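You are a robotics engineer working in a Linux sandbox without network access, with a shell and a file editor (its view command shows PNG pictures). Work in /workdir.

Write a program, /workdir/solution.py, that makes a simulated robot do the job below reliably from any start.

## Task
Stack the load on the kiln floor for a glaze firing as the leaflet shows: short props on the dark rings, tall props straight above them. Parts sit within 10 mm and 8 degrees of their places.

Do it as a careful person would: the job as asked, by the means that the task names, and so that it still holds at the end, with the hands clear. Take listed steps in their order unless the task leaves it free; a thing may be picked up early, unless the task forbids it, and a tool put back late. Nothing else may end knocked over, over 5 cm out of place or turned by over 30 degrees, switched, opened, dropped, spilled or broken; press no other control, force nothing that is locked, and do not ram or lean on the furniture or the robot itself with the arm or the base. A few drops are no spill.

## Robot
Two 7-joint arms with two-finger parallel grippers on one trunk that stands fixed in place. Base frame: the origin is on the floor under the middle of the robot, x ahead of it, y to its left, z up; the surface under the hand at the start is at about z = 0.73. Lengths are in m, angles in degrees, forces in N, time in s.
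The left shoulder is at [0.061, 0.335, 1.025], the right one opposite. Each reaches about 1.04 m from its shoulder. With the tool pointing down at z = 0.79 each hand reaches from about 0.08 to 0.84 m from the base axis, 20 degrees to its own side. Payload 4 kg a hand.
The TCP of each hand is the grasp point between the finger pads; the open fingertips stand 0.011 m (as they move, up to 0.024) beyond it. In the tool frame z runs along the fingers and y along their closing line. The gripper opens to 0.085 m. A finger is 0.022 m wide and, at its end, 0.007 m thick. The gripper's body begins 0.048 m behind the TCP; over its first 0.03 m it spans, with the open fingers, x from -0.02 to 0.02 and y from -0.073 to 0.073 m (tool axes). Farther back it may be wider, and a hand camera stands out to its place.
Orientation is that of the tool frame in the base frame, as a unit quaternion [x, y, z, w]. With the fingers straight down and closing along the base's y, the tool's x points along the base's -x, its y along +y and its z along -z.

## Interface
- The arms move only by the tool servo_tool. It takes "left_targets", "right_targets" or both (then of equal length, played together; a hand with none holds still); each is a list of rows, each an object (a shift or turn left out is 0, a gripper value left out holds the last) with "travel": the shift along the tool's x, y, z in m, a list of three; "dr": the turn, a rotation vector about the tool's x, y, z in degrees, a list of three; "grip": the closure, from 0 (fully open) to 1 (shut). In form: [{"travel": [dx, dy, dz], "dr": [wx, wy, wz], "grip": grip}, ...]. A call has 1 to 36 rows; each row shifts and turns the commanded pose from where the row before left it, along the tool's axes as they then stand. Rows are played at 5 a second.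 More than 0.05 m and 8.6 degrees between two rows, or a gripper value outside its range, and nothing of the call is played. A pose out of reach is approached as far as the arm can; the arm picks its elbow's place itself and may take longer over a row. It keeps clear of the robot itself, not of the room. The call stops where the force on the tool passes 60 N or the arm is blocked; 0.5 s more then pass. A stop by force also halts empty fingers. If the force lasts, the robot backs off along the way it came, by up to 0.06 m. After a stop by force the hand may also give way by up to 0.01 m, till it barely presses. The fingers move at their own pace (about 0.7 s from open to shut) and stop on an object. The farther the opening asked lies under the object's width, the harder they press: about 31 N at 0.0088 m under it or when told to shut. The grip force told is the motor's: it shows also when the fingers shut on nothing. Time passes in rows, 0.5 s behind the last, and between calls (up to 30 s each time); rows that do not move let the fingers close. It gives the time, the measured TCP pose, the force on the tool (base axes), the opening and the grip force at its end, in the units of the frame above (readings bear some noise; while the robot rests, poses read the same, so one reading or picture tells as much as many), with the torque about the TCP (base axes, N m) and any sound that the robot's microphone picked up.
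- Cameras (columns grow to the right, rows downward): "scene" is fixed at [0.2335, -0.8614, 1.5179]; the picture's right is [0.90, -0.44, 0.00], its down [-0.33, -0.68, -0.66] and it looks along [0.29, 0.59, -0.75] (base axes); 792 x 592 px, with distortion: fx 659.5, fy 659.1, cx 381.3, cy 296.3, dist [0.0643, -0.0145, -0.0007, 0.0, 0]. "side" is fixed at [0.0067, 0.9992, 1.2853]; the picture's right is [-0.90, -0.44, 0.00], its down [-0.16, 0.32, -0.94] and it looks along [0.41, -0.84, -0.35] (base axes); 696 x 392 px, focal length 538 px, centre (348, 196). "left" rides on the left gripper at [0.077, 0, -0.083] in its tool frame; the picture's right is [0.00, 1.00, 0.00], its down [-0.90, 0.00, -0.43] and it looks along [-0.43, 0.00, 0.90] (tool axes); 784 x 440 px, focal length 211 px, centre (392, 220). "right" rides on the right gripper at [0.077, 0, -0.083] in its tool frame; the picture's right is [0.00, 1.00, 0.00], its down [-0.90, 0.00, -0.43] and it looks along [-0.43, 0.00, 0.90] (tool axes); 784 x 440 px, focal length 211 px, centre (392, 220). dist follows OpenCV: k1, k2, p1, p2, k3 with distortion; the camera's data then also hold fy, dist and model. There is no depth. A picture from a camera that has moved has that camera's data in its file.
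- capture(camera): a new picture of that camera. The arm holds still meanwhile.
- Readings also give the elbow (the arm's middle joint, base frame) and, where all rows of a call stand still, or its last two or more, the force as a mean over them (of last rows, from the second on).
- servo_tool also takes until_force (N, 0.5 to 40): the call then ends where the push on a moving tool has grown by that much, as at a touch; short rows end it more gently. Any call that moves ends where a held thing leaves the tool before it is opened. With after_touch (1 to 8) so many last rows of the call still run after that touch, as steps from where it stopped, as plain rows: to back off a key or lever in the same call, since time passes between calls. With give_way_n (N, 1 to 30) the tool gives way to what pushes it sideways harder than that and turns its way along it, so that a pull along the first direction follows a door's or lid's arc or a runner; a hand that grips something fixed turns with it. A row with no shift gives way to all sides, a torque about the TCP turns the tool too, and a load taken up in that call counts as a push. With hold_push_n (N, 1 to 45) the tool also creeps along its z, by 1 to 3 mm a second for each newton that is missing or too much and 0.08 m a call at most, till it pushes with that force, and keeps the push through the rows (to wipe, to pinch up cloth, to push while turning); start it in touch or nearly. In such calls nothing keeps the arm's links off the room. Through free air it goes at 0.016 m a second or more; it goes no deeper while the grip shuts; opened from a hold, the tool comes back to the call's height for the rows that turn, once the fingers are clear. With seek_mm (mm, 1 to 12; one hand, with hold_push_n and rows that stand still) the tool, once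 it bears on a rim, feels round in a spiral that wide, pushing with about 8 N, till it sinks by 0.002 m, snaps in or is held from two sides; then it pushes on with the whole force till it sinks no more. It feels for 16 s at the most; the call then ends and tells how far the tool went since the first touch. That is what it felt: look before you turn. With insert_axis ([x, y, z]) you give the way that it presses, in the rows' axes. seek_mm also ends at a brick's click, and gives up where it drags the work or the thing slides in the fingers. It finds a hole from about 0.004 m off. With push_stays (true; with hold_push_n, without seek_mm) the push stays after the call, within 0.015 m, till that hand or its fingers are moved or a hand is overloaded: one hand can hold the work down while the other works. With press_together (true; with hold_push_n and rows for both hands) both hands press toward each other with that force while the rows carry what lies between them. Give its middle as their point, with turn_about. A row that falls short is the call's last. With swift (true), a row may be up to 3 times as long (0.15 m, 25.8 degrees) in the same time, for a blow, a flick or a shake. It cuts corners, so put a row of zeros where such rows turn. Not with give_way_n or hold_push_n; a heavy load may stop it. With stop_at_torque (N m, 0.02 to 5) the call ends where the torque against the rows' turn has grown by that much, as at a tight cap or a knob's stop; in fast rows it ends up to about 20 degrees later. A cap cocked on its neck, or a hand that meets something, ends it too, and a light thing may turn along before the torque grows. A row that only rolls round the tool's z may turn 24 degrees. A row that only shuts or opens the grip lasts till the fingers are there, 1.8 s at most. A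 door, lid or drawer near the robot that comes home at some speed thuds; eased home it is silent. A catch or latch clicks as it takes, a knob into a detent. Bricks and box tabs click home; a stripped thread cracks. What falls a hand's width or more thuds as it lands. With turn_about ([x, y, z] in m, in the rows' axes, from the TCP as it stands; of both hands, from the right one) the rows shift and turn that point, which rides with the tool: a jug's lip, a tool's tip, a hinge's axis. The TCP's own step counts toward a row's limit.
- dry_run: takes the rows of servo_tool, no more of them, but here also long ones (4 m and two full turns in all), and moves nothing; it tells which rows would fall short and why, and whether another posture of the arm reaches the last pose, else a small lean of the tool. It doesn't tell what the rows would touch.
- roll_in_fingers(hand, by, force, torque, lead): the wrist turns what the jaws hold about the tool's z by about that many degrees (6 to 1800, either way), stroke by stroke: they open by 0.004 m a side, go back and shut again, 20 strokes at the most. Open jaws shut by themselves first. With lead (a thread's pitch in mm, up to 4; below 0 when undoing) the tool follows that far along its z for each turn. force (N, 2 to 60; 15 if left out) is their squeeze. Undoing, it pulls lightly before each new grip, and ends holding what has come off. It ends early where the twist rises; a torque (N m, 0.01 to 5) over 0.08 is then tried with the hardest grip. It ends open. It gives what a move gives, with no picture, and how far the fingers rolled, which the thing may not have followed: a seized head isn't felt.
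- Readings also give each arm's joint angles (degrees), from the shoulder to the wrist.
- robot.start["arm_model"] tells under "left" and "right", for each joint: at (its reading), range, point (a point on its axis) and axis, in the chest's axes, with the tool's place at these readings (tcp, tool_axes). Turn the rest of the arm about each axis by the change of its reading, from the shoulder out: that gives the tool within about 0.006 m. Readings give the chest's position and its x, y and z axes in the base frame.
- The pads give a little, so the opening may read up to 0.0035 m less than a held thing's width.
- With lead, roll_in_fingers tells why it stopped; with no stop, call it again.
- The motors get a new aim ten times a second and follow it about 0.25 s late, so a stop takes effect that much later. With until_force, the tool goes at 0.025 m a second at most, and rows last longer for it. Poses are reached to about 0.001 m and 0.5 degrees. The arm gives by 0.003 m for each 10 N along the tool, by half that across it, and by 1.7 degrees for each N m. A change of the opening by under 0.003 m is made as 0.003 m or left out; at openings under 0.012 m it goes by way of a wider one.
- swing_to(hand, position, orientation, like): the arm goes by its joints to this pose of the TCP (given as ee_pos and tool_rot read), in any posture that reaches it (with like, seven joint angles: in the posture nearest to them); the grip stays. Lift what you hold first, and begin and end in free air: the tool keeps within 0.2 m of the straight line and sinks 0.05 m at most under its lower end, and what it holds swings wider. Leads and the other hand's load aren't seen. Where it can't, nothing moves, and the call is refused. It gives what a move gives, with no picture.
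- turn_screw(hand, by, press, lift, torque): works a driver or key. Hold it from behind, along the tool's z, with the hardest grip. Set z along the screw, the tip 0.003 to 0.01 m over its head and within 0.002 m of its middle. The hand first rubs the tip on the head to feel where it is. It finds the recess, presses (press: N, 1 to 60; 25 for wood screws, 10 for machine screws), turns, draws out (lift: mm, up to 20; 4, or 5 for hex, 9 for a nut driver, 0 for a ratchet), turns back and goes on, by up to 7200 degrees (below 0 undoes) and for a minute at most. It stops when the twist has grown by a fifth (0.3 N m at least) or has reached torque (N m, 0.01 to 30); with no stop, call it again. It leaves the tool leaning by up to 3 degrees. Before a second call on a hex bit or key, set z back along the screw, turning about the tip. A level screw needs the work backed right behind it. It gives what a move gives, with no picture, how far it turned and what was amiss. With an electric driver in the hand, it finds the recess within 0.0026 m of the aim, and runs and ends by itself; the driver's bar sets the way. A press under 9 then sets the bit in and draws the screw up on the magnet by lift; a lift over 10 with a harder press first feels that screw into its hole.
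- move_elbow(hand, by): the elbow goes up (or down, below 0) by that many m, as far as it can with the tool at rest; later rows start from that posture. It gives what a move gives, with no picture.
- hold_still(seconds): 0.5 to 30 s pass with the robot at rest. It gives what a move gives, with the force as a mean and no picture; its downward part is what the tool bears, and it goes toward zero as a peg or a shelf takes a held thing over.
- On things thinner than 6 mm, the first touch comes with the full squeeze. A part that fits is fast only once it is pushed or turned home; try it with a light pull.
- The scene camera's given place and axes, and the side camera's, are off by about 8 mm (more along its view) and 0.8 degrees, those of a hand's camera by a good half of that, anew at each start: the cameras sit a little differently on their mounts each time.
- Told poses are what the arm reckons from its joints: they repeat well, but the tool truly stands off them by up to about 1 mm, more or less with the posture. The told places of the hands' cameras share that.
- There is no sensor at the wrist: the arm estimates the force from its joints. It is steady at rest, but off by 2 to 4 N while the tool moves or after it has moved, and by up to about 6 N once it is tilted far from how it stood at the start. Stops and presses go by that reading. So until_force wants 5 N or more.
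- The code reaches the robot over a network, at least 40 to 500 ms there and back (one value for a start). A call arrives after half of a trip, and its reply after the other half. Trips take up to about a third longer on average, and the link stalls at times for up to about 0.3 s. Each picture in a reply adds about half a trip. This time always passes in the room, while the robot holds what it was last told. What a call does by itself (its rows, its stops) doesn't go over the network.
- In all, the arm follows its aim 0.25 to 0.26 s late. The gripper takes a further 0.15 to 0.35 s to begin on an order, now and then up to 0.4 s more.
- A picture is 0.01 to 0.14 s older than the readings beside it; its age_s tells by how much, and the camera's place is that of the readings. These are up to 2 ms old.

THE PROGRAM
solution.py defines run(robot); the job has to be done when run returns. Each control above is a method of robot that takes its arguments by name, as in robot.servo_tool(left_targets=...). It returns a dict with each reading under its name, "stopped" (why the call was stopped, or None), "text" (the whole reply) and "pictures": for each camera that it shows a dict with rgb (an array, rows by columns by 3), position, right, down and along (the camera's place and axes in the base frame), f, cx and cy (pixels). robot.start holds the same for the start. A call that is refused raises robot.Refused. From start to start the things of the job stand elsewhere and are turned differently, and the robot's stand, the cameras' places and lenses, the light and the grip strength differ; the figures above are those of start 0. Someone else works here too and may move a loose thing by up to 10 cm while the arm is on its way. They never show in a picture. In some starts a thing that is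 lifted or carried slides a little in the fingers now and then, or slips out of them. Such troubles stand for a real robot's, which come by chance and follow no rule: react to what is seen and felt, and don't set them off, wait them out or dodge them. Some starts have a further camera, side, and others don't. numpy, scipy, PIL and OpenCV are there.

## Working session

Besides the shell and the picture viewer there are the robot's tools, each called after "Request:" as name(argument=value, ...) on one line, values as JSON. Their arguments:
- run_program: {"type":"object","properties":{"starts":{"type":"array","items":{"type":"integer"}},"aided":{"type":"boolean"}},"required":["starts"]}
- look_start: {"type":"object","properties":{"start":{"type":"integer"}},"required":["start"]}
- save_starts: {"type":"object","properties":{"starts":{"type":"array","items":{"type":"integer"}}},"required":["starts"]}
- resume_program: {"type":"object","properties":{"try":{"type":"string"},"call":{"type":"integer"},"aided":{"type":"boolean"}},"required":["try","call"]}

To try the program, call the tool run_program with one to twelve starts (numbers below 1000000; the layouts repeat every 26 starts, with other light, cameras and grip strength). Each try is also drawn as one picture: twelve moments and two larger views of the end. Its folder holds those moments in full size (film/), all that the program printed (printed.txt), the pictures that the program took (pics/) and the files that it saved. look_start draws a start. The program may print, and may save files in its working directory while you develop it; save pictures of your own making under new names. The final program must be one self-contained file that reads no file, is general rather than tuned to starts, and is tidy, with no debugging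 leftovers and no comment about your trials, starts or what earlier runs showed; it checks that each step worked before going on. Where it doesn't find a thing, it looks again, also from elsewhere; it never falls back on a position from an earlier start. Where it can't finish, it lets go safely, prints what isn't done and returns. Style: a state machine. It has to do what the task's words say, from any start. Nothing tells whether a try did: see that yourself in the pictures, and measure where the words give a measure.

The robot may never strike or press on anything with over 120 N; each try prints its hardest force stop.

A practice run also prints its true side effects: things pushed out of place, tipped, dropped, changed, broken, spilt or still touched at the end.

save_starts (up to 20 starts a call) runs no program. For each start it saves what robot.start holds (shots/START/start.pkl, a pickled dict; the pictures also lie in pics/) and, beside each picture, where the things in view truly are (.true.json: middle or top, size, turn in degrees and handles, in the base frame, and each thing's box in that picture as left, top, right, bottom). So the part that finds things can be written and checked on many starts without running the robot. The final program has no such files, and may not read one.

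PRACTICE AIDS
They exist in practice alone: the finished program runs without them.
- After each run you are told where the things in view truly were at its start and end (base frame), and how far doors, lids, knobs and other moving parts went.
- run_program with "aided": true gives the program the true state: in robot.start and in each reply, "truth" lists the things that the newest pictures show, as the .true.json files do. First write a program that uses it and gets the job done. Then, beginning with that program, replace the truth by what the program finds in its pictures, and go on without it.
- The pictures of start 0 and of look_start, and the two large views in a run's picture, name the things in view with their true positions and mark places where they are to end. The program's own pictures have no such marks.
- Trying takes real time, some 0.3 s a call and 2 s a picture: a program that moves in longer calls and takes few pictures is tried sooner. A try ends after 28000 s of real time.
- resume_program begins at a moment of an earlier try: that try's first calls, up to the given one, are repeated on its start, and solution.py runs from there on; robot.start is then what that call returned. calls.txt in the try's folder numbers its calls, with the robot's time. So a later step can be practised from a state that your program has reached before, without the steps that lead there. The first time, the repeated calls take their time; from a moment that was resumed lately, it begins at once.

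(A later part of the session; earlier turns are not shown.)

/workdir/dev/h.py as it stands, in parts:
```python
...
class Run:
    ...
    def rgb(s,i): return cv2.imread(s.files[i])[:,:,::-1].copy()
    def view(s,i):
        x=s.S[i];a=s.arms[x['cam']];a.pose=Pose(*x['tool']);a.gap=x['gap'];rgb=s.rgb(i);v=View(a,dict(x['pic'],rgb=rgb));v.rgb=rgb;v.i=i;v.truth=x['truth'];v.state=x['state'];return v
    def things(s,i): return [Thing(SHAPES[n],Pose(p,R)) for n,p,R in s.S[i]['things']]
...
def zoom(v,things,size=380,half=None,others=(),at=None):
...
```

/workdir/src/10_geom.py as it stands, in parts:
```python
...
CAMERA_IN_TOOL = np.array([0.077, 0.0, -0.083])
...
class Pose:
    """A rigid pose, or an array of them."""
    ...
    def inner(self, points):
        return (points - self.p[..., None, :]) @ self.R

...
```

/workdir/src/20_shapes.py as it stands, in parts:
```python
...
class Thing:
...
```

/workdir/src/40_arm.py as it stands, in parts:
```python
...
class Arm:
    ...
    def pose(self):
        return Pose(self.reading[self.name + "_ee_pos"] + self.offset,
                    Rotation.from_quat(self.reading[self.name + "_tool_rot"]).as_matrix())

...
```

```bash
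cd /workdir; cat src/35_scene.py dev/dbg.py dev/h.py dev/z.py
```

```text
# ---------------------------------------------------------------------------------------------
# The things on the table
# ---------------------------------------------------------------------------------------------

CLOTH_COLOUR = (4, 9, 0.55, 1.0)
BATT_REST = 0.008
AMPLE_ROOM = 0.03


def attitudes(shape):
    """Ways in which a part may have come to rest."""
    around = spin(AROUND)
    if shape is BATT:
        return spin(np.arange(0.0, 180, 5))
    if shape.period:
        return np.concatenate([around @ turn([roll, 0, 0]) for roll in (0, 90, -90)])
    if shape.reversible:
        return np.concatenate([around[:1], around[:12] @ turn([0, 90, 0])])
    return np.concatenate([around[::every] @ turn([0, tilt, 0])
                           for tilt, every in ((0, 24), (28, 2), (90, 1), (145, 2), (180, 24))])


def nearest_views(point, views, count):
    around = point + 0.015 * spin(np.arange(0, 360, 90))[..., 0]
    return sorted((view for view in views if view.sees(around).sum() > 2),
                  key=lambda view: length(view.camera.p - point) * max(1, view.slant(point) / 45) ** 3)[:count]


def overlap(a, b):
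    """How deep two things lie in each other."""
    if length(a.middle - b.middle) > a.shape.radius + b.shape.radius:
        return 0.0
    return -min(q.distance(p.pose.outer(np.vstack([p.shape.hull, p.shape.middle]))).min() for p, q in ((a, b), (b, a)))


class Scene:
    """Where everything was last seen."""

    def __init__(self, floor):
        self.floor, self.table = floor, Thing(TABLE, Pose(floor.pose.p - UP * BOARD.height))
        self.board, self.fixed, self.parts = None, [self.table, floor], []
        self.clutter = np.zeros((0, 3))

    def things(self, *without):
        return [thing for thing in self.fixed + self.parts if thing not in without]

    def ground(self, points, without=()):
        """The height of the highest level top over or under each point."""
        heights = np.full(points.shape[:-1], self.table.pose.p[2])
        low, high = points.reshape(-1, 3).min(0), points.reshape(-1, 3).max(0)
        for thing in self.things(self.table, *without):
            beside = length(np.maximum(low - thing.middle, thing.middle - high).clip(0) * FLAT)
            if thing.tilt < 10 and beside < thing.shape.radius:
                top = thing.top
                over = thing.distance(points * FLAT + UP * (top - 0.002)) < 0
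                heights[over] = np.maximum(heights[over], top)
        return heights

    def fall(self, shape, poses, without=()):
        """How far the part would sink from each of these poses."""
        hull = poses.outer(shape.hull)
        drawn_in = hull + 0.15 * (poses.outer(shape.middle[None]) - hull)
        return (hull[..., 2] - self.ground(drawn_in, without)).min(-1)

    def room(self, poses, spheres, things):
        """The least room, up to a limit, that these things and the clutter leave round spheres that
        ride on each pose. Fingertips may come closer to level tops, whose height is well known."""
        points = poses.outer(spheres[:, :3])
        count, points = points.shape[:-1], points.reshape(-1, 3)
        radii = np.broadcast_to(spheres[:, 3], count).ravel()
        rooms, reach = np.full(len(points), AMPLE_ROOM), radii + AMPLE_ROOM

        def near(corners):
            low, high = corners.min(0), corners.max(0)
            some = np.flatnonzero(points[:, 2] - reach < high[2])
            for i in (1, 0):
                some = some[np.abs(points[some, i] - (low[i] + high[i]) / 2) < (high[i] - low[i]) / 2 + reach[some]]
            return some

        for thing in things:
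            some = near(thing.pose.outer(thing.shape.hull))
            if len(some):
                scale = np.where((radii[some] < 0.003) & (thing.shape in (TABLE, BOARD, FLOOR, BATT)), 3, 1)
                rooms[some] = np.minimum(rooms[some], scale * (thing.distance(points[some]) - radii[some]))
        if len(self.clutter):
            some = near(self.clutter)
            apart = cKDTree(self.clutter).query(points[some], distance_upper_bound=reach.max())[0]
            rooms[some] = np.minimum(rooms[some], apart - radii[some])
        return rooms.reshape(count).min(-1)

    def find_fixtures(self, views):
        """Finds the board, the leaflet and heaps of cloth. Returns whether the first two were found."""
        middle = self.table.pose.p
        places = grid(middle, (0.1, 0.08), 0.007)
        board = best_fit(BOARD, places, spin(np.arange(-3.0, 4, 1.5)), views, [self.floor], SLIDING)
        places = grid(middle + [0.25, 0, 0.13], (0.09, 0.17), 0.009)
        leaflet = best_fit(LEAFLET, places, spin(np.arange(-15.0, 16, 3)) @ turn([0, -60, 0]), views, [])
        if min(board.quality, leaflet.quality) < 0.45:
            return False
        self.board = board.thing
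        self.fixed += [board.thing, leaflet.thing]
        cells = np.concatenate([grid(middle + UP * z, (0.45, 0.8), 0.012) for z in np.arange(0.012, 0.15, 0.012)])
        cells = cells[self.board.distance(cells * FLAT + middle * UP) > 0.02]
        seen = np.array([view.sees(cells) for view in views])
        red = [colour_match(sample(view.hsv, view.project(cells)[0], cv2.INTER_NEAREST), CLOTH_COLOUR) for view in views]
        cells = cells[(seen.sum(0) > 2) & ((seen * red).sum(0) > 0.7 * seen.sum(0))]
        self.clutter = cells[cKDTree(cells).query_ball_point(cells, 0.05, return_length=True) > 45]
        return True

    def likely_places(self, shape, views, places):
        """Those of the places where the pictures have the shape's colour and edges in several directions."""
        inside = places + UP * min(shape.height / 2, 0.013)
        votes, weights = np.zeros((2, len(places)))
        for view in views:
            pixels = view.project(inside)[0]
            weight = sample(view.open, pixels, cv2.INTER_NEAREST) / length(places - view.camera.p) ** 4
            colour = cv2.blur(colour_match(view.hsv, shape.colour), (15, 15))
            votes += weight * sample(colour, pixels) * np.clip(sample(view.busy, pixels) / 0.06 - 0.3, 0, 1).clip(shape is BATT)
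            weights += weight
        return places[votes > 0.4 * weights + 1e-9]

    def sightings(self, shape, views, places, count):
        """The best few fits of a shape at these places."""
        places, turns = self.likely_places(shape, views, places), attitudes(shape)
        tiles, poses, scores = np.floor(places[:, :2] / 0.045), [], []
        resting = Pose(-(turns @ shape.middle) * FLAT, turns).raised(-(shape.hull @ turns[:, 2].T).min(0))
        resting = resting.raised(BATT_REST * (shape is BATT))
        for tile in np.unique(tiles, axis=0):
            here = places[(tiles == tile).all(1)]
            near = nearest_views(here.mean(0), views, 4)
            if near:
                table = evidence(shape, resting.shifted(here.mean(0)), here - here.mean(0), near)
                i, j = np.nonzero(table > 0.12)
                poses.append(resting[i].shifted(here[j]))
                scores.append(table[i, j])
        if not poses:
            return []
        poses, scores, found = Pose.join(poses), np.concatenate(scores), []
        middles = poses.outer(shape.middle[None])[:, 0]
        while len(found) < count and scores.max(initial=0) > 0.12:
            best = np.argmax(scores)
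            apart = length(middles - middles[best])
            alike = np.einsum("nij,ij->n", poses.R, poses.R[best]) > 2.8 if shape.period else angle(poses.axis, poses.axis[best]) < 22
            scores[alike & (apart < 0.014)] = 0
            scores[apart < 0.03] *= 0.8
            sighting = fit(Thing(shape, poses[best]), nearest_views(middles[best], views, 5), self.things())
            sighting.edges *= np.clip(1.4 - abs(self.fall(shape, sighting.thing.pose) - BATT_REST * (shape is BATT)) / 0.008, 0.3, 1)
            found.append(sighting)
        return found

    def find(self, shapes, views, places, least=0.42):
        """Searches for these parts, adds those it finds and returns their sightings."""
        shapes, added = list(shapes), []
        if len(self.clutter):
            places = places[cKDTree(self.clutter).query(places * FLAT + UP * (self.table.top + 0.036), distance_upper_bound=0.01)[0] > 0.01]
        for group in ([BATT], set(shapes) - {BATT}):
            places = places * FLAT + np.outer(self.ground(places), UP)
            found = [sighting for shape in group if shape in shapes
                     for sighting in self.sightings(shape, views, places, 4 + 4 * shapes.count(shape))]
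            for sighting in sorted(found, key=lambda s: -s.quality):
                thing = sighting.thing
                if (thing.shape in shapes and sighting.quality > least and sighting.shown > 1.2
                        and all(overlap(thing, other) < 0.007 for other in self.things())):
                    shapes.remove(thing.shape)
                    self.parts.append(thing)
                    self.settle(thing, views)
                    added.append(sighting)
        near = [thing.distance(self.clutter) < 0.02 for thing in self.parts]
        self.clutter = self.clutter[~np.any(near, 0)] if near else self.clutter
        return added

    def settle(self, thing, views):
        """Sets a part that looks upright quite level on what is under it, and fits it again."""
        if thing.shape.reversible and thing.tilt > 120:
            thing.pose = thing.reversed()
        if thing.tilt > 9:
            return
        R = turn(tipping(thing.pose.axis, UP)) @ thing.pose.R
        thing.pose = Pose(thing.middle - R @ thing.shape.middle, R)
        fall = self.fall(thing.shape, thing.pose, [thing] + [t for t in self.parts if t.middle[2] > thing.top])
        if abs(fall) < 0.004:
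            thing.pose = thing.pose.raised(-fall)
        thing.pose = fit(thing, nearest_views(thing.middle, views, 4), self.things(thing), SLIDING, (3, 2, 1.5)).thing.pose


import pickle, time, traceback
LOG = []; SHOTS = []; J = None; TRUTH = []
NAME = {'short kiln prop': SHORT_PROP, 'tall kiln prop': TALL_PROP, 'vented kiln batt': BATT, 'salt dish': DISH, 'small tumbler': TUMBLER, 'cone pack': CONE_PACK, 'egg cup': EGG_CUP, 'little jar': JAR}
def log(*a): LOG.append(' '.join(str(x) for x in a))
def mm(v): return str(np.round(np.array(v) * 1e3, 1).tolist()).replace(' ', '')
def terr(t):
    c = [q for q in TRUTH if NAME.get(q['name']) is t.shape]
    if not c: return ''
    q = min(c, key=lambda q: length(t.middle - q['centre']))
    s = ' err' + mm(t.middle - q['centre']) + ' tilt %.0f/%s' % (t.tilt, q['tilt'])
    if t.shape.period: s += ' dyaw %.1f' % wrap(heading(t.pose.R[:, 0]) - q['yaw'], t.shape.period)
    return s
class Spy:
    def __init__(s, r): s.r = r; s.start = r.start; s.Refused = r.Refused; s.n = 0; s.t = 0; s.pics = 0
    def __getattr__(s, name):
        def call(**k):
            s.n += 1
            out = getattr(s.r, name)(**k); s.t = out.get('t', s.t)
            if name == 'capture':
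                s.pics += 1; TRUTH[:] = out.get('truth') or []
                a = J.arm; sc = J.scene
                SHOTS.append(dict(n=s.n, cam=a.name, state=J.now, tool=(a.pose.p, a.pose.R), gap=a.gap, mount=a.mount.copy(), offset=a.offset.copy(), truth=list(TRUTH),
                                  pic={k: v for k, v in out['pictures'][a.name].items() if k != 'rgb'},
                                  things=[(t.shape.name, t.pose.p, t.pose.R) for t in sc.things()] if sc else [], clutter=np.float16(sc.clutter) if sc else None,
                                  focus=sc.things().index(J.move.thing) if J.move and J.move.thing in sc.things() else None,
                                  held=(J.move.held.p, J.move.held.R) if J.move else None))
                log('    pic', len(SHOTS) - 1, 'call', s.n)
            elif name == 'dry_run':
                if 'fall short' in out['text']: log('    dry:', out['text'][:200].replace('\n', ' '))
            elif out.get('stopped') or 'out of reach' in out['text'] or 'sound' in out['text'].lower() or 'heard' in out['text'].lower():
                log('    call', s.n, name, 'stopped:', out.get('stopped'), '|', [l for l in out['text'].split('\n') if not l.startswith(('left_', 'right_', 'chest', 't:'))])
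            return out
        return call
_fit = fit; DEPTH = [0]
def fit(thing, views, others, *a, **k):
    s = _fit(thing, views, others, *a, **k)
    caller = __import__('sys')._getframe(1).f_code.co_name
    if caller in ('recheck', 'review', 'grasp', 'measure_hold') or (caller == '<genexpr>' and J.now in ('inspect', 'set_down', 'recover')) or caller == 'set_down':
        if caller != 'recheck' or thing is J.move.thing or (s.shown > .6 and s.quality < .45):
            log('      fit', caller, thing.shape.name, 'q %.2f/%.2f shown %.1f' % (s.edges, s.colour, s.shown), 'moved', mm(s.thing.middle - thing.middle), '%.1f' % s.thing.pose.twist_to(thing.pose), terr(s.thing))
    return s
def wrapstate(name):
    f = getattr(Job, name)
    def g(self):
        self.now = name; t0 = time.process_time(); log('%s t=%.0f call %d' % (name.upper(), self.robot.t, self.robot.n))
        try: r = f(self)
        except (Halted, Stuck) as e: log('  !!', type(e).__name__, e); raise
        m = self.move
        if name == 'choose' and r in (State.APPROACH, State.CHOOSE):
            a, b = m.tool(m.pick.part), m.tool(m.place.part)
            log('  plan', m.thing.shape.name, mm(m.thing.middle), 'tilt %.0f' % m.thing.tilt, m.arm.name, 'VIA' * int(length(m.place.part.p - self.goal(self.slot).p) > .005), mm(m.place.part.p), 'cost %.1f+%.1f lean %.0f/%.0f open %.0f/%.0f ease %.0f/%.0f' % (m.pick.cost, m.place.cost, angle(a.axis, -UP), angle(b.axis, -UP), (m.pick.opening - m.width) * 1e3, (m.place.opening - m.width) * 1e3, m.arm.ease(a), m.arm.ease(b)))
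        if name in ('grasp', 'carry'): log('  gap %.1f of %.1f' % (self.arm.gap * 1e3, m.width * 1e3), 'q', self.arm.joints.round().tolist())
        if name == 'find_kiln' and self.scene: log('  floor', mm(self.scene.floor.pose.p), heading(self.scene.floor.pose.R[:, 0]).round(1), [(a.mount * [1e3, 1e3, 1e3, 1, 1, 1]).round(1).tolist() for a in self.arms], mm(self.arms[0].offset))
        if name in ('survey', 'inspect') and self.missing(): log('  missing', [s.name for s in self.missing()])
        if time.process_time() - t0 > 4: log('  cpu %.0f' % (time.process_time() - t0))
        return r
    setattr(Job, name, g)
for st in State:
    if st is not State.DONE: wrapstate(st.name.lower())
_grip = Arm.grip
def grip(self, gap):
    a = self.pose; _grip(self, gap); b = self.pose
    if J.move:
        m = J.move; want = m.tool(m.pick.part if gap == 0 else m.place.part)
        log('  grip %.0f off plan' % (gap * 1e3), mm((a.p - want.p) @ want.R), '%.1f' % a.twist_to(want), 'then', mm((b.p - a.p) @ a.R), '%.1f' % a.twist_to(b))
Arm.grip = grip
EXTRA = True
_carry = Job.carry
def carry(self):
    if EXTRA:
        m = self.move
        for k in range(2):
            if k: self.arm.go(self.arm.aim.raised(.012))
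            e = Thing(m.thing.shape, self.arm.pose @ m.held); s = _fit(e, [self.look()], [], motions((0, .5, 4), (0, 0, 0), spin(heading(self.arm.pose.R[:, 1]) - 90)), (8, 5, 3, 2, 1.5))
            log('      extra', k, '%.2f' % s.quality, mm(s.thing.middle - e.middle), terr(e))
    return _carry(self)
Job.carry = carry
_cal = calibrate
def calibrate(*a):
    r = _cal(*a); log('  calibrate %.2f' % r); return r
def run(robot):
    global J
    t0 = time.time(); J = Job(Spy(robot))
    try: J.run()
    except Exception: log(traceback.format_exc()); print(traceback.format_exc()[-600:])
    finally:
        if J.scene:
            for s in LOAD:
                t = J.part_in(s, .02)
                if t: log('END', s.shape.name, mm(J.scene.floor.pose.R.T @ (t.pose.p - J.goal(s).p)), '%.1f' % t.tilt)
        print('t %.0f calls %d pics %d real %.0f cpu %.0f' % (J.robot.t, J.robot.n, J.robot.pics, time.time() - t0, time.process_time()))
        open('log.txt', 'w').write('\n'.join(LOG) + '\n'); pickle.dump(SHOTS, open('shots.pkl', 'wb'))
import pickle,glob,time,sys,os
for f in sorted(glob.glob('src/[1-5]*.py')): exec(compile(open(f).read(),f,'exec'))
class FakeArm:
    def __init__(s,name): s.name=name;s.mount=np.zeros(6);s.offset=np.zeros(3)
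def load(run,arms=None):
    D=pickle.load(open(f'runs/{run}/shots.pkl','rb'));arms=arms or {n:FakeArm(n) for n in('left','right')};V=[]
    for s in D['shots']:
        a=arms[s['cam']];r=s['read']
        a.pose=Pose(r[a.name+'_ee_pos'],Rotation.from_quat(r[a.name+'_tool_rot']).as_matrix());a.gap=r[a.name+'_finger_gap']
        v=View(a,s['pic']);v.tag=s['tag'];v.rgb=s['pic']['rgb'];V.append(v)
    return D['truth'],V,arms
RUNS=['008_start1','008_start3']+['012_start%d'%i for i in(2,4,6,8,9,11,13,15,16,20)]
def draw(v,things,z=2,others=()):
    im=cv2.resize(np.uint8(np.clip(v.rgb if hasattr(v,'rgb') else v.image,0,255))[:,:,::-1],None,fx=z,fy=z,interpolation=cv2.INTER_CUBIC).copy()
    for t in things:
        p,_,w,_=v.outline(t,[o for o in others if o is not t])
        if len(p):
          for q,ww in zip(v.project(t.pose.outer(p))[0],w): cv2.circle(im,tuple(np.int32((q+.5)*z)),1 if z>2 else 0,(0,255,0) if ww>.6 else (255,255,0),-1)
    return im
def crop(v,t,half=45,z=4,others=()):
    im=np.pad(draw(v,[t],z,others),((half*z,)*2,(half*z,)*2,(0,0)));u=np.int32(np.clip(v.project(t.middle[None])[0][0],0,[783,439])*z)
    return im[u[1]:u[1]+2*half*z,u[0]:u[0]+2*half*z].copy()
def sheet(ims,cols,out='view/a.png'):
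    ims=list(ims)
    while len(ims)%cols: ims.append(ims[0]*0)
    cv2.imwrite(out,np.vstack([np.hstack(ims[i:i+cols]) for i in range(0,len(ims),cols)]))
def truefloor(T):
    F=[t for t in T if 'floor' in t['name']][0];c=np.array(F['centre'])-spin(F['yaw'])@[0,-.007,0];c[2]=.739
    return c,F['yaw']
def loadcal(run):
    T,V,arms=load(run);c,yaw=truefloor(T);fl=Thing(FLOOR,Pose(c,spin(yaw)))
    for a in arms.values(): calibrate(fl,[v for v in V if v.tag in('cal',) and v.arm is a])
    T,V,arms=load(run,arms)
    for v in V: v.mount()
    for v in V: v.mount()
    return T,V,fl
def ortho(V,z,x0,x1,y0,y1,k=1000):
    X,Y=np.meshgrid(np.arange(x1,x0,-1/k),np.arange(y1,y0,-1/k),indexing='ij');P=np.stack([X,Y,0*X+z],-1)
    A=np.array([np.where(v.sees(P)[...,None],sample(v.rgb,v.project(P)[0]),np.nan) for v in V])
    import warnings;warnings.simplefilter('ignore')
    return np.uint8(np.nan_to_num(np.nanmedian(A,0)))[:,:,::-1].copy()
ALL=[SHORT_PROP]*3+[TALL_PROP]*3+[BATT,DISH,TUMBLER]*2+[CONE_PACK,EGG_CUP,CUP,DISC,JAR,LID,VASE]
NAME={'short kiln prop':SHORT_PROP,'tall kiln prop':TALL_PROP,'vented kiln batt':BATT,'salt dish':DISH,'small tumbler':TUMBLER,'cone pack':CONE_PACK,'egg cup':EGG_CUP,'little jar':JAR}
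def dump(sc,run): pickle.dump(dict(fixed=[(t.shape.name,t.pose.p,t.pose.R) for t in sc.fixed],parts=[(t.shape.name,t.pose.p,t.pose.R) for t in sc.parts],clutter=sc.clutter),open(f'dev/sc_{run}.pkl','wb'))
def undump(run):
    D=pickle.load(open(f'dev/sc_{run}.pkl','rb'));S={s.name:s for s in ALL+[TABLE,BOARD,FLOOR,LEAFLET]}
    F=[Thing(S[n],Pose(p,R)) for n,p,R in D['fixed']];sc=Scene(F[1]);sc.fixed=F;sc.table=F[0];sc.board=F[2];sc.parts=[Thing(S[n],Pose(p,R)) for n,p,R in D['parts']];sc.clutter=D['clutter'];return sc
SHAPES={s.name:s for s in ALL+[TABLE,BOARD,FLOOR,LEAFLET]}
class Run:
    def __init__(s,run):
        s.dir=glob.glob(f'runs/{run}*')[0];s.S=pickle.load(open(s.dir+'/shots.pkl','rb'));s.files=sorted(f for f in glob.glob(s.dir+'/pics/*.png') if not os.path.basename(f).startswith('000_'));s.arms={n:FakeArm(n) for n in('left','right')}
        for x in s.S: s.arms[x['cam']].mount=x['mount'];s.arms[x['cam']].offset=x.get('offset',np.zeros(3))
    def rgb(s,i): return cv2.imread(s.files[i])[:,:,::-1].copy()
    def view(s,i):
        x=s.S[i];a=s.arms[x['cam']];a.pose=Pose(*x['tool']);a.gap=x['gap'];rgb=s.rgb(i);v=View(a,dict(x['pic'],rgb=rgb));v.rgb=rgb;v.i=i;v.truth=x['truth'];v.state=x['state'];return v
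    def things(s,i): return [Thing(SHAPES[n],Pose(p,R)) for n,p,R in s.S[i]['things']]
def truething(q):
    sh=NAME[q['name']];return Thing(sh,Pose(np.array(q['centre'])-UP*(sh.height/2 if sh is not CONE_PACK else .017),spin(float(q['yaw']))))
def zoom(v,things,size=380,half=None,others=(),at=None):
    c=things[0].middle if at is None else at;h=half or max(20,int(211*(things[0].shape.radius+.012)/length(v.camera.p-c)));u=np.int32(np.clip(v.project(c[None])[0][0],0,[783,439]));k=size/(2*h)
    im=np.pad(v.rgb,((h,h),(h,h),(0,0)))[u[1]:u[1]+2*h,u[0]:u[0]+2*h,::-1];im=cv2.resize(np.uint8(255*(im/255)**.7),(size,size),interpolation=cv2.INTER_CUBIC)
    for t in things:
        p,_,w,_=v.outline(t,[o for o in others if o is not t])
        if len(p):
            for q,ww in zip(v.project(t.pose.outer(p))[0],w): cv2.circle(im,tuple(np.int32((q+.5-u+h)*k)),1,(0,255,0) if ww>.6 else (255,255,0),-1)
    cv2.putText(im,str(getattr(v,'i',''))+' '+getattr(v,'state',''),(2,14),0,.5,(0,255,255));return im
exec(open('dev/h.py').read())
R=Run(sys.argv[1]);ims=[]
for a in sys.argv[2:]:
    i=int(a);x=R.S[i];v=R.view(i);T=R.things(i);t=T[x['focus']]
    if x['state'] in('set_down','recover'): t=Thing(t.shape,v.arm.pose@Pose(*x['held']))
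    ims.append(zoom(v,[t],others=[o for o in T if o is not T[x['focus']]]))
sheet(ims,4)
```

```bash
cd /workdir; for s in 3 4 13 15; do echo == $s; cat runs/014_start$s/printed.txt | cut -c1-200 | tail -15; done; grep -v "^    pic" runs/014_start4/log.txt | cut -c1-220 | tail -75 | head -60
```

```text
== 3
Can't go on: no way to get the tumbler into its place
Not done: step 6 tumbler, step 7 batt, step 8 cup, step 8 disc, step 8 jar, step 9 vase, step 9 lid
t 626 calls 331 pics 129 real 463 cpu 41
== 4
Halted in CARRY: stopped in row 12 (left hand): the held thing left the tool; the commanded pose is now the measured one
Can't go on: too many tries at finding batt
Not done: step 2 short prop, step 2 short prop, step 3 cone pack, step 3 salt dish, step 4 batt, step 5 tall prop, step 5 tall prop, step 5 tall prop, step 6 egg cup, step 6 tumbler, step 6 tumbler, s
t 731 calls 316 pics 134 real 524 cpu 44
== 13
Halted in CARRY: the left arm fell short
Halted in RECOVER: the left arm fell short
Halted in RECOVER: the left arm fell short
Halted in RECOVER: the left arm fell short
Halted in RECOVER: the left arm fell short
Halted in RECOVER: the left arm fell short
Halted in RECOVER: the left arm fell short
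Halted in RECOVER: the left arm fell short
Halted in RECOVER: the left arm fell short
Halted in RECOVER: the left arm fell short
Halted in RECOVER: the left arm fell short
Can't go on: too many tries at getting past a halt
Not done: step 5 tall prop, step 6 egg cup, step 6 tumbler, step 6 tumbler, step 7 batt, step 8 cup, step 8 disc, step 8 jar, step 9 vase, step 9 lid
t 571 calls 304 pics 115 real 413 cpu 39
== 15
Can't go on: no way to get the tall prop into its place
Not done: step 5 tall prop, step 6 egg cup, step 6 tumbler, step 6 tumbler, step 7 batt, step 8 cup, step 8 disc, step 8 jar, step 9 vase, step 9 lid
t 543 calls 276 pics 109 real 399 cpu 47
APPROACH t=449 call 197
      fit recheck salt dish q 0.89/1.00 shown 1.0 moved [-0.3,0.2,0.0] 0.6  err[-0.6,-0.7,1.7] tilt 31/29
      fit recheck salt dish q 0.80/1.00 shown 1.0 moved [0.3,-0.2,0.0] 1.6  err[-0.3,-0.9,1.7] tilt 31/29
GRASP t=460 call 201
      fit grasp salt dish q 0.67/1.00 shown 1.0 moved [0.1,-0.4,0.0] 0.5  err[-0.2,-1.2,1.7] tilt 31/29
  grip 0 off plan [-0.7,0.5,0.8] 0.2 then [0.0,0.1,-0.4] 0.1
  gap 42.0 of 44.0 q [-24.0, 43.0, 10.0, 121.0, -49.0, 46.0, -12.0]
      extra 0 0.67 [-0.6,0.0,-0.2]  err[0.4,-1.2,1.8] tilt 31/29
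      extra 1 0.65 [-0.5,0.0,-0.6]  err[0.8,-0.3,1.8] tilt 31/29
CARRY t=468 call 207
  gap 42.0 of 44.0 q [57.0, 48.0, 17.0, 73.0, -14.0, 60.0, -84.0]
SET_DOWN t=475 call 208
      fit measure_hold salt dish q 0.54/0.87 shown 0.7 moved [-0.1,0.1,3.9] 0.0  err[0.2,-1.4,0.9] tilt 0/5
      fit <genexpr> salt dish q 0.58/0.87 shown 0.7 moved [-0.7,-0.3,-1.1] 0.2  err[-0.4,-1.7,-0.2] tilt 1/5
      fit <genexpr> salt dish q 0.57/0.86 shown 0.7 moved [-0.8,-0.3,-1.3] 0.1  err[-0.5,-1.9,-0.3] tilt 1/5
  grip 68 off plan [0.1,0.1,-0.4] 0.2 then [0.0,0.1,-0.3] 0.0
CHECK t=480 call 211
      fit recheck salt dish q 0.71/1.00 shown 1.0 moved [-0.6,1.4,0.0] 0.0  err[-0.3,-0.7,0.9] tilt 0/0
      fit recheck cone pack q 0.50/0.46 shown 1.0 moved [-0.3,-0.1,0.0] 0.1  err[0.3,-0.7,1.5] tilt 0/0 dyaw 0.1
INSPECT t=482 call 213
CHOOSE t=482 call 213
INSPECT t=482 call 213
      fit review salt dish q 0.59/1.00 shown 3.0 moved [-1.1,-0.4,-1.5] 4.4  err[-0.8,-0.3,-0.6] tilt 4/0
      fit review short prop q 0.78/0.95 shown 3.0 moved [-0.4,0.6,-0.7] 1.8  err[0.7,0.8,0.3] tilt 2/0
      fit review salt dish q 0.76/0.93 shown 3.0 moved [0.6,0.2,0.3] 1.3  err[0.3,-0.5,1.2] tilt 1/0
      fit review short prop q 0.75/0.97 shown 3.0 moved [-0.4,-0.5,-0.3] 2.5  err[0.5,-0.9,0.7] tilt 3/0
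      fit review short prop q 0.69/0.94 shown 3.0 moved [-0.7,0.4,-1.0] 0.7  err[-0.2,0.1,-0.1] tilt 1/0
      fit review cone pack q 0.63/0.41 shown 3.0 moved [-0.1,0.4,-0.1] 0.6  err[0.6,-0.3,1.4] tilt 1/0 dyaw 0.2
INSPECT t=495 call 219
CHOOSE t=495 call 219
  plan batt [455.3,204.8,753.2] tilt 0 left  [421.4,-50.1,828.5] cost 0.8+0.2 lean 0/0 open 10/10 ease 19/44
APPROACH t=495 call 221
      fit recheck batt q 0.73/0.78 shown 0.9 moved [0.1,0.1,0.0] 0.0  err[0.4,-0.2,2.2] tilt 0/0 dyaw -0.0
      fit recheck batt q 0.64/0.86 shown 0.7 moved [-0.4,0.2,0.0] 0.1  err[0.0,0.0,2.2] tilt 0/0 dyaw -0.1
GRASP t=505 call 225
      fit grasp batt q 0.51/0.85 shown 0.7 moved [0.6,0.9,0.0] 0.1  err[0.6,1.0,2.2] tilt 0/0 dyaw -0.2
  grip 0 off plan [-0.2,-0.3,-0.2] 0.2 then [-0.1,-0.2,-0.1] 0.1
  gap 22.0 of 22.0 q [23.0, 38.0, 8.0, 113.0, -10.0, 30.0, -8.0]
      extra 0 0.61 [0.0,-0.6,-1.1]  err[0.6,0.5,1.2] tilt 0/0 dyaw 0.0
      extra 1 0.46 [0.0,-0.4,-6.2]  err[1.0,0.3,6.6] tilt 0/0 dyaw 0.1
CARRY t=512 call 231
    call 232 servo_tool stopped: stopped in row 12 (left hand): the held thing left the tool; the commanded pose is now the measured one | ["left joints allow a turn about the tool's z of: [270.0, -190.0]", 'stopped in r
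  !! Halted stopped in row 12 (left hand): the held thing left the tool; the commanded pose is now the measured one
RECOVER t=516 call 232
  grip 32 off plan [10.3,-75.0,-28.2] 0.3 then [-0.0,0.1,-0.0] 0.2
INSPECT t=520 call 234
      fit review salt dish q 0.18/0.00 shown 3.0 moved [-2.3,0.7,1.4] 6.9  err[-6.3,42.9,2.3] tilt 7/0
      fit review short prop q 0.18/0.00 shown 3.0 moved [1.2,-3.3,9.1] 6.3  err[18.6,61.1,10.1] tilt 6/0
      fit review short prop q 0.30/0.33 shown 3.0 moved [-0.1,2.8,-1.4] 6.0  err[-3.5,16.9,-0.4] tilt 6/0
      fit review cone pack q 0.27/0.30 shown 3.0 moved [0.2,2.5,0.5] 8.5  err[-2.3,29.3,2.0] tilt 8/0 dyaw -24.5
      fit <genexpr> cone pack q 0.59/0.47 shown 3.0 moved [0.0,0.0,0.0] 0.0  err[-0.2,0.6,1.5] tilt 0/0 dyaw 0.1
      fit <genexpr> cone pack q 0.47/0.50 shown 3.0 moved [0.2,-0.5,0.0] 0.3  err[-0.0,0.1,1.5] tilt 0/0 dyaw -179.7
  missing ['batt']
INSPECT t=534 call 240
  missing ['batt']
SURVEY t=534 call 240
  missing ['batt']
  cpu 5
INSPECT t=597 call 265
  missing ['batt']
```

View /workdir/runs/014_start4/film.png

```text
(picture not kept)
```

```bash
cd /workdir; for s in 3 4 13 15; do echo == $s; grep -E "plan |extra|grip 0|fit measure_hold|  gap" runs/014_start$s/log.txt | grep -v "grip [1-9]" | awk '/^  plan/{p=$2" "$3; l=$0; sub(/.*lean/,"lean",l); sub(/ open.*/,"",l)} /grip 0/{printf "\n%s %s |", p, l} /extra/{printf " e%s %s %s %s|", $2,$3,$4,$5} /^  gap/{printf " g%s", $2} /measure_hold/{s=$0; sub(/.*moved/,"",s); sub(/tilt.*/,"",s); printf " mh%s", s}' | cut -c1-230; echo; done
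```

```text
== 3

short prop lean 0/0 | g25.9 e0 0.52 [-0.3,0.1,0.3] err[-0.8,-0.3,0.5]| e1 0.54 [-0.3,0.1,0.1] err[-0.8,-0.4,0.3]| g25.9 mh [-0.0,-0.9,-2.6] 0.0  err[-2.9,0.1,-1.7] 
short prop lean 0/0 | g25.9 e0 0.66 [-0.6,-0.0,-0.3] err[-0.6,-0.4,0.5]| e1 0.66 [-0.7,-0.0,-0.4] err[-1.0,-1.1,0.8]| g25.5 mh [-0.4,-0.1,-3.8] 0.0  err[-1.5,2.6,-3.4] 
short prop lean 0/0 | g25.5 e0 0.47 [-0.4,-0.1,0.1] err[0.5,-0.9,0.5]| e1 0.47 [-0.3,-0.1,0.1] err[0.6,-1.4,0.7]| g25.5 mh [-0.4,-0.1,-0.2] 0.0  err[0.4,-1.5,0.5] 
short prop lean 29/60 | g25.9 e0 0.62 [-1.2,0.0,-0.0] err[0.3,-2.8,0.2]| e1 0.69 [-0.8,0.0,0.1] err[0.6,-2.2,0.2]| g25.9 mh [-0.5,0.3,0.4] 0.0  err[-0.7,-1.3,-0.3] 
cone pack lean 15/15 | g44.0 e0 0.44 [0.0,0.2,-0.2] err[-1.1,-0.9,1.0]| e1 0.42 [0.0,0.4,-0.3] err[-1.3,-0.8,0.7]| g44.0 mh [0.0,0.7,-1.7] 0.0  err[-0.3,-0.1,0.3] 
salt dish lean 15/15 | g42.2 e0 0.69 [-0.3,-0.1,0.1] err[0.3,-1.0,0.4]| e1 0.80 [-0.6,-0.2,-0.1] err[0.1,-0.8,0.6]| g42.2 mh [-0.3,-0.2,0.6] 0.0  err[-0.0,-1.4,0.6] 
salt dish lean 15/15 | g43.7 e0 0.82 [-0.0,0.3,0.1] err[-0.8,-1.0,0.4]| e1 0.78 [-0.0,0.2,0.3] err[-0.2,-0.8,-0.1]| g43.7 mh [-0.9,0.5,-0.2] 0.0  err[-1.5,-1.0,-0.6] 
batt [453.9,203.9,752.2] lean 0/0 | g21.8 e0 0.68 [0.0,0.0,-0.8] err[-0.7,-1.1,0.2]| e1 0.61 [0.0,0.4,-0.8] err[-0.6,-1.0,0.3]| g21.8 mh [0.0,0.3,-0.8] 0.0  err[-0.5,-0.3,-0.4] 
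tall prop lean 0/0 | g25.5 e0 0.68 [0.1,-0.3,0.2] err[-1.6,-1.6,0.5]| e1 0.67 [0.0,-0.2,0.3] err[-1.2,-1.4,-0.6]| g25.5 mh [0.0,-0.0,-0.6] 0.0  err[-1.3,-1.4,-0.7] 
tall prop lean 15/15 | g25.5 e0 0.71 [-0.4,0.1,0.2] err[-0.0,-1.0,0.5]| e1 0.69 [-0.3,0.1,-0.1] err[-0.1,-1.7,0.7]| g25.5 mh [-0.2,0.1,-1.0] 0.0  err[-0.5,-1.6,-0.5] 
tall prop lean 38/52 | g25.5 e0 0.64 [-0.2,-0.0,0.2] err[-0.3,1.4,-0.1]| e1 0.60 [-0.2,-0.0,0.3] err[-0.3,1.3,0.3]| g25.5 mh [-1.0,-0.3,-3.2] 0.0  err[-1.3,-0.4,-3.6] 
egg cup lean 15/15 | g39.6 e0 0.64 [-0.7,-0.7,-0.1] err[0.7,0.2,0.4]| e1 0.63 [-0.8,-0.8,0.3] err[0.5,0.1,0.8]| g39.6 mh [-0.4,-0.1,1.6] 0.0  err[-1.0,1.1,2.3] 
tumbler [350.7,-297.0,764.4] lean 15/15 | g39.2 e0 0.63 [0.0,-0.8,0.1] err[-1.5,0.5,0.4]| e1 0.66 [0.0,-1.0,-0.2] err[-1.9,0.8,0.1]| g39.2 mh [-0.3,-0.2,-1.3] 0.0  err[-1.4,1.7,-0.5] 

== 4

short prop lean 0/0 | g26.0 e0 0.62 [1.0,0.0,0.2] err[-0.0,0.5,1.0]| e1 0.62 [0.9,0.0,-0.1] err[-0.6,0.8,1.1]| g26.0 mh [-0.0,0.3,-0.6] 0.0  err[0.7,0.1,0.1] 
short prop lean 0/0 | g26.0 e0 0.59 [0.9,0.3,-0.5] err[-0.7,0.4,1.0]| e1 0.62 [0.9,0.2,-0.6] err[-0.7,-0.2,0.8]| g26.0 mh [-0.0,0.1,-1.8] 0.0  err[-0.1,0.2,-1.1] 
short prop lean 0/0 | g25.6 e0 0.58 [0.9,0.0,-0.3] err[-1.0,0.3,1.0]| e1 0.64 [0.8,0.0,-0.9] err[-0.8,0.4,1.0]| g25.6 mh [0.9,0.2,-0.2] 0.0  err[0.7,-1.4,1.1] 
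cone pack lean 15/15 | g44.0 e0 0.39 [0.4,-0.4,0.1] err[1.1,0.6,0.5]| e1 0.42 [0.7,-0.7,0.5] err[1.0,0.9,0.9]| g44.0 mh [0.0,0.1,0.3] 0.0  err[1.5,-0.1,1.2] 
salt dish lean 0/0 | g42.3 e0 0.73 [1.1,-0.0,0.1] err[-0.9,-0.3,0.9]| e1 0.74 [0.9,-0.0,-0.0] err[-0.9,-0.7,0.3]| g42.3 mh [0.7,0.7,0.8] 0.0  err[0.2,0.0,1.4] 
salt dish lean 31/0 | g42.0 e0 0.67 [-0.6,0.0,-0.2] err[0.4,-1.2,1.8]| e1 0.65 [-0.5,0.0,-0.6] err[0.8,-0.3,1.8]| g42.0 mh [-0.1,0.1,3.9] 0.0  err[0.2,-1.4,0.9] 
batt [455.3,204.8,753.2] lean 0/0 | g22.0 e0 0.61 [0.0,-0.6,-1.1] err[0.6,0.5,1.2]| e1 0.46 [0.0,-0.4,-6.2] err[1.0,0.3,6.6]|

== 13

short prop lean 0/0 | g26.0 e0 0.57 [-0.2,0.0,0.3] err[-0.9,0.0,0.8]| e1 0.63 [-0.2,0.0,-0.3] err[-0.9,0.0,1.0]| g26.0 mh [0.0,-1.0,-1.4] 0.0  err[-1.2,0.3,-0.4] 
short prop lean 15/15 | g26.0 e0 0.60 [-0.0,0.1,-0.1] err[-1.1,-1.0,0.8]| e1 0.56 [0.0,-0.1,-0.5] err[-0.8,-1.1,1.1]| g26.0 mh [-0.8,0.4,-1.2] 0.0  err[-0.8,0.3,-0.2] 
short prop lean 30/60 | g25.6 e0 0.60 [-0.0,0.0,0.3] err[0.2,-1.7,-0.1]| e1 0.63 [-0.3,0.0,0.3] err[0.5,-1.9,0.4]| g25.6 mh [-0.8,0.2,-0.6] 0.0  err[-1.7,-1.0,-0.2] 
cone pack lean 15/15 | g44.0 e0 0.47 [-0.6,-0.3,-0.0] err[-0.1,-0.7,0.3]| e1 0.44 [-0.7,-0.4,-0.0] err[-0.4,-0.8,1.1]| g44.0 mh [0.0,-0.1,0.4] 0.0  err[-0.7,-1.4,0.6] 
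salt dish lean 15/15 | g42.0 e0 0.71 [-0.2,0.2,-0.1] err[-0.6,-0.5,0.7]| e1 0.69 [-0.2,0.2,0.3] err[-0.7,-1.1,0.1]| g42.0 mh [-0.7,-0.4,0.3] 0.0  err[-0.9,-1.0,0.6] 
salt dish lean 15/15 | g42.0 e0 0.69 [0.0,-0.0,0.2] err[-1.0,-0.3,0.7]| e1 0.74 [-0.0,0.1,-0.1] err[-0.4,-0.8,0.4]| g42.0 mh [-0.2,0.1,-0.7] 0.0  err[-1.1,-1.7,-0.0] 
batt [504.2,-205.2,752.8] lean 0/0 | g22.0 e0 0.43 [-0.0,0.2,1.2] err[0.1,1.4,1.8]| e1 0.49 [-0.0,0.2,1.3] err[0.7,1.0,1.6]| g22.0 mh [0.0,-1.3,-1.4] 0.0  err[-0.1,-0.8,0.3] 
tall prop lean 0/0 | g26.0 e0 0.64 [-0.4,-0.0,-0.2] err[0.2,0.5,0.8]| e1 0.65 [-0.3,-0.0,-0.3] err[0.5,0.2,1.3]| g26.0 mh [0.0,-1.5,-1.0] 0.0  err[-1.6,-1.1,-0.7] 
tall prop lean 30/60 | g25.6 e0 0.72 [-0.0,-0.3,-0.7] err[-1.6,-0.8,-0.0]| e1 0.67 [-0.0,-0.0,-0.9] err[-2.0,-1.0,0.7]| g25.6 mh [-0.2,0.8,-2.2] 0.0  err[-0.2,0.4,-0.8] 
tall prop lean 28/28 | g26.0 e0 0.69 [-0.1,-0.1,-0.0] err[-0.9,-0.7,0.8]| e1 0.62 [0.1,0.1,0.4] err[-1.2,-0.5,0.1]|

== 15

short prop lean 0/0 | g25.8 e0 0.63 [-0.0,0.0,0.0] err[0.5,0.7,0.3]| e1 0.70 [-0.2,0.0,-0.1] err[0.4,-0.0,0.2]| g25.8 mh [0.0,-0.8,-0.8] 0.0  err[0.5,0.1,-0.7] 
short prop lean 15/15 | g25.5 e0 0.63 [-0.3,-0.5,-0.6] err[0.8,0.7,0.3]| e1 0.65 [-0.2,-0.4,-0.4] err[1.4,0.5,0.7]| g25.5 mh [0.4,-0.4,-2.1] 0.0  err[1.0,0.0,-0.2] 
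short prop lean 3/15 | g42.8 e0 0.44 [-0.0,-0.0,-0.4] err[0.1,1.1,0.4]| e1 0.54 [-0.0,-0.0,-0.6] err[-0.4,1.2,0.8]| g42.8 mh [0.0,-0.0,1.9] 0.0  err[-0.0,1.0,2.2] 
short prop lean 45/45 | g25.5 e0 0.64 [0.3,0.0,0.5] err[0.5,-1.8,0.2]| e1 0.51 [-0.2,-0.0,-1.8] err[0.5,-1.7,0.3]| g25.5 mh [0.5,0.0,4.8] 0.0  err[0.5,1.1,2.9] 
cone pack lean 15/15 | g43.9 e0 0.46 [0.0,-0.6,-0.2] err[0.6,0.7,0.8]| e1 0.38 [0.0,-0.5,-0.2] err[0.8,0.4,0.6]| g43.9 mh [0.0,-0.5,-0.4] 0.0  err[0.6,0.7,0.5] 
salt dish lean 14/15 | g43.5 e0 0.78 [-0.1,0.0,-0.1] err[0.3,-0.1,0.7]| e1 0.74 [-0.1,0.0,0.0] err[0.1,-0.4,0.4]| g43.5 mh [0.3,-0.1,-2.4] 0.0  err[0.8,1.6,-2.6] 
salt dish lean 15/15 | g42.5 e0 0.68 [0.2,-0.6,0.1] err[-0.2,1.0,0.2]| e1 0.68 [0.2,-0.6,0.3] err[-0.6,0.9,-0.0]| g42.2 mh [-0.0,0.0,0.8] 0.0  err[1.9,0.5,-1.0] 
batt [606.6,306.5,752.2] lean 0/0 | g22.1 e0 0.62 [0.0,-0.7,-0.5] err[1.4,0.9,0.2]| e1 0.62 [0.0,-1.1,-0.3] err[0.4,1.1,0.1]| g22.1 mh [0.0,-0.8,-0.7] 0.0  err[0.9,-0.1,-0.4] 
tall prop lean 15/15 | g25.5 e0 0.67 [0.4,0.8,0.0] err[-0.1,-0.9,0.3]| e1 0.71 [0.6,1.0,-0.2] err[0.2,-0.8,0.7]| g25.5 mh [1.3,0.0,0.4] 0.0  err[-0.3,-1.7,0.7] 
tall prop lean 0/0 | g25.5 e0 0.57 [0.1,-0.2,0.1] err[1.1,0.1,0.3]| e1 0.55 [0.0,-0.1,0.6] err[1.3,0.5,0.5]| g25.5 mh [-0.0,0.2,-2.2] 0.0  err[1.0,-0.1,0.5] 
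```

```bash
cd /workdir; grep -n -B1 -A12 "GRASP t=505" runs/014_start4/log.txt | cut -c1-600 | grep -E "pic|call 232"; sed -n 225,234p runs/014_start4/calls.txt | cut -c1-200; cat > dev/a1.py <<'E'
exec(open('dev/h.py').read())
for run in ['014_start3','014_start15']:
    R=Run(run);out={}
    for x in R.S:
        T=Pose(*x['tool']);d=T.inner((np.array(x['pic']['position'])+x['offset'])[None])[0]-CAMERA_IN_TOOL
        out.setdefault((x['state'],x['cam']),[]).append(T.R@d*1e3)
    for k,v in out.items(): v=np.array(v);print(run,k,len(v),v.mean(0).round(1),np.abs(v-v.mean(0)).max(0).round(1))
print(R.S[0]['pic'].keys())
E
OMP_NUM_THREADS=1 python3 dev/a1.py
```

```text
265-    pic 92 call 227
269-    pic 93 call 229
271-    pic 94 call 231
274-    call 232 servo_tool stopped: stopped in row 12 (left hand): the held thing left the tool; the commanded pose is now the measured one | ["left joints allow a turn about the tool's z of: [270.0, -190.0]", 'stopped in row 12 (left hand): the held thing left the tool; the commanded pose is now the measured one']
276-RECOVER t=516 call 232
225 505.8 s capture
226 508.3 s servo_tool
227 508.6 s capture
228 510.5 s servo_tool
229 510.8 s capture
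230 512.5 s servo_tool
231 512.8 s capture
232 516.2 s servo_tool
233 518.1 s servo_tool
234 520.1 s servo_tool
014_start3 ('find_kiln', 'left') 5 [-0.9  0.3 -0.2] [0.2 0.2 0.2]
014_start3 ('find_kiln', 'right') 4 [-0.5 -1.7  1.1] [0.1 0.3 0.2]
014_start3 ('survey', 'right') 6 [-0.5 -1.7  0.8] [0.3 0.3 0.3]
014_start3 ('survey', 'left') 6 [-1.1  0.2 -0.4] [0.2 0.1 0.2]
014_start3 ('inspect', 'right') 12 [-0.5 -1.8  0.9] [0.3 0.2 0.5]
014_start3 ('inspect', 'left') 6 [-0.9  0.2 -0.4] [0.4 0.2 0.3]
014_start3 ('approach', 'right') 13 [-0.5 -1.7  1. ] [0.5 0.5 0.3]
014_start3 ('grasp', 'right') 18 [-0.5 -1.7  1. ] [0.4 0.3 0.4]
014_start3 ('set_down', 'right') 6 [-0.3 -1.7  0.9] [0.3 0.3 0.3]
014_start3 ('check', 'right') 6 [-0.6 -1.6  0.9] [0.1 0.4 0.2]
014_start3 ('approach', 'left') 12 [-0.9  0.2 -0.3] [0.4 0.3 0.3]
014_start3 ('grasp', 'left') 21 [-0.9  0.2 -0.3] [0.5 0.4 0.4]
014_start3 ('set_down', 'left') 7 [-0.9  0.3 -0.2] [0.4 0.2 0.2]
014_start3 ('check', 'left') 7 [-0.8  0.3 -0.4] [0.4 0.2 0.2]
014_start15 ('find_kiln', 'left') 5 [ 0.2 -0.8 -0.3] [0.1 0.2 0.2]
014_start15 ('find_kiln', 'right') 4 [1.8 0.  0.8] [0.1 0.3 0.1]
014_start15 ('survey', 'right') 6 [1.6 0.  0.9] [0.1 0.3 0.2]
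014_start15 ('survey', 'left') 6 [-0.1 -0.8 -0.4] [0.2 0.4 0.3]
014_start15 ('inspect', 'left') 18 [ 0.  -0.9 -0.3] [0.3 0.3 0.2]
014_start15 ('approach', 'left') 18 [ 0.1 -1.  -0.3] [0.4 0.4 0.3]
014_start15 ('grasp', 'left') 24 [ 0.1 -0.9 -0.3] [0.4 0.3 0.3]
014_start15 ('set_down', 'left') 8 [ 0.1 -0.9 -0.3] [0.5 0.4 0.3]
014_start15 ('check', 'left') 8 [-0.  -0.7 -0.4] [0.4 0.4 0.4]
014_start15 ('approach', 'right') 2 [ 1.8 -0.1  0.8] [0.1 0.  0. ]
014_start15 ('grasp', 'right') 6 [ 1.7 -0.1  0.8] [0.2 0.2 0.2]
014_start15 ('set_down', 'right') 2 [1.7 0.1 1. ] [0.1 0.  0.1]
014_start15 ('check', 'right') 2 [1.6 0.2 0.8] [0.2 0.1 0.3]
dict_keys(['position', 'right', 'down', 'along', 'f', 'cx', 'cy', 'age_s'])
```

```bash
cd /workdir; cat > dev/a2.py <<'E'
exec(open('dev/h.py').read())
R=Run('014_start4');ims=[]
for i in (92,93,94):
    ims.append(R.rgb(i)[100:440,180:604,::-1])
R=Run('014_start3');row=[]
idx=[i for i,x in enumerate(R.S) if x['state']=='set_down']
def one(R,i):
    x=R.S[i];v=R.view(i);T=R.things(i);t=Thing(T[x['focus']].shape,v.arm.pose@Pose(*x['held']))
    return cv2.resize(zoom(v,[t],size=424),(424,424))
a=[one(R,idx[k]) for k in (0,1,10)]
R=Run('014_start15');idx=[i for i,x in enumerate(R.S) if x['state']=='set_down']
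b=[one(R,idx[k]) for k in (2,3,5)]
cv2.imwrite('view/a.png',np.vstack([np.hstack(ims),np.hstack(a),np.hstack(b)]))
E
OMP_NUM_THREADS=1 python3 dev/a2.py
```

```text
(no output)
```

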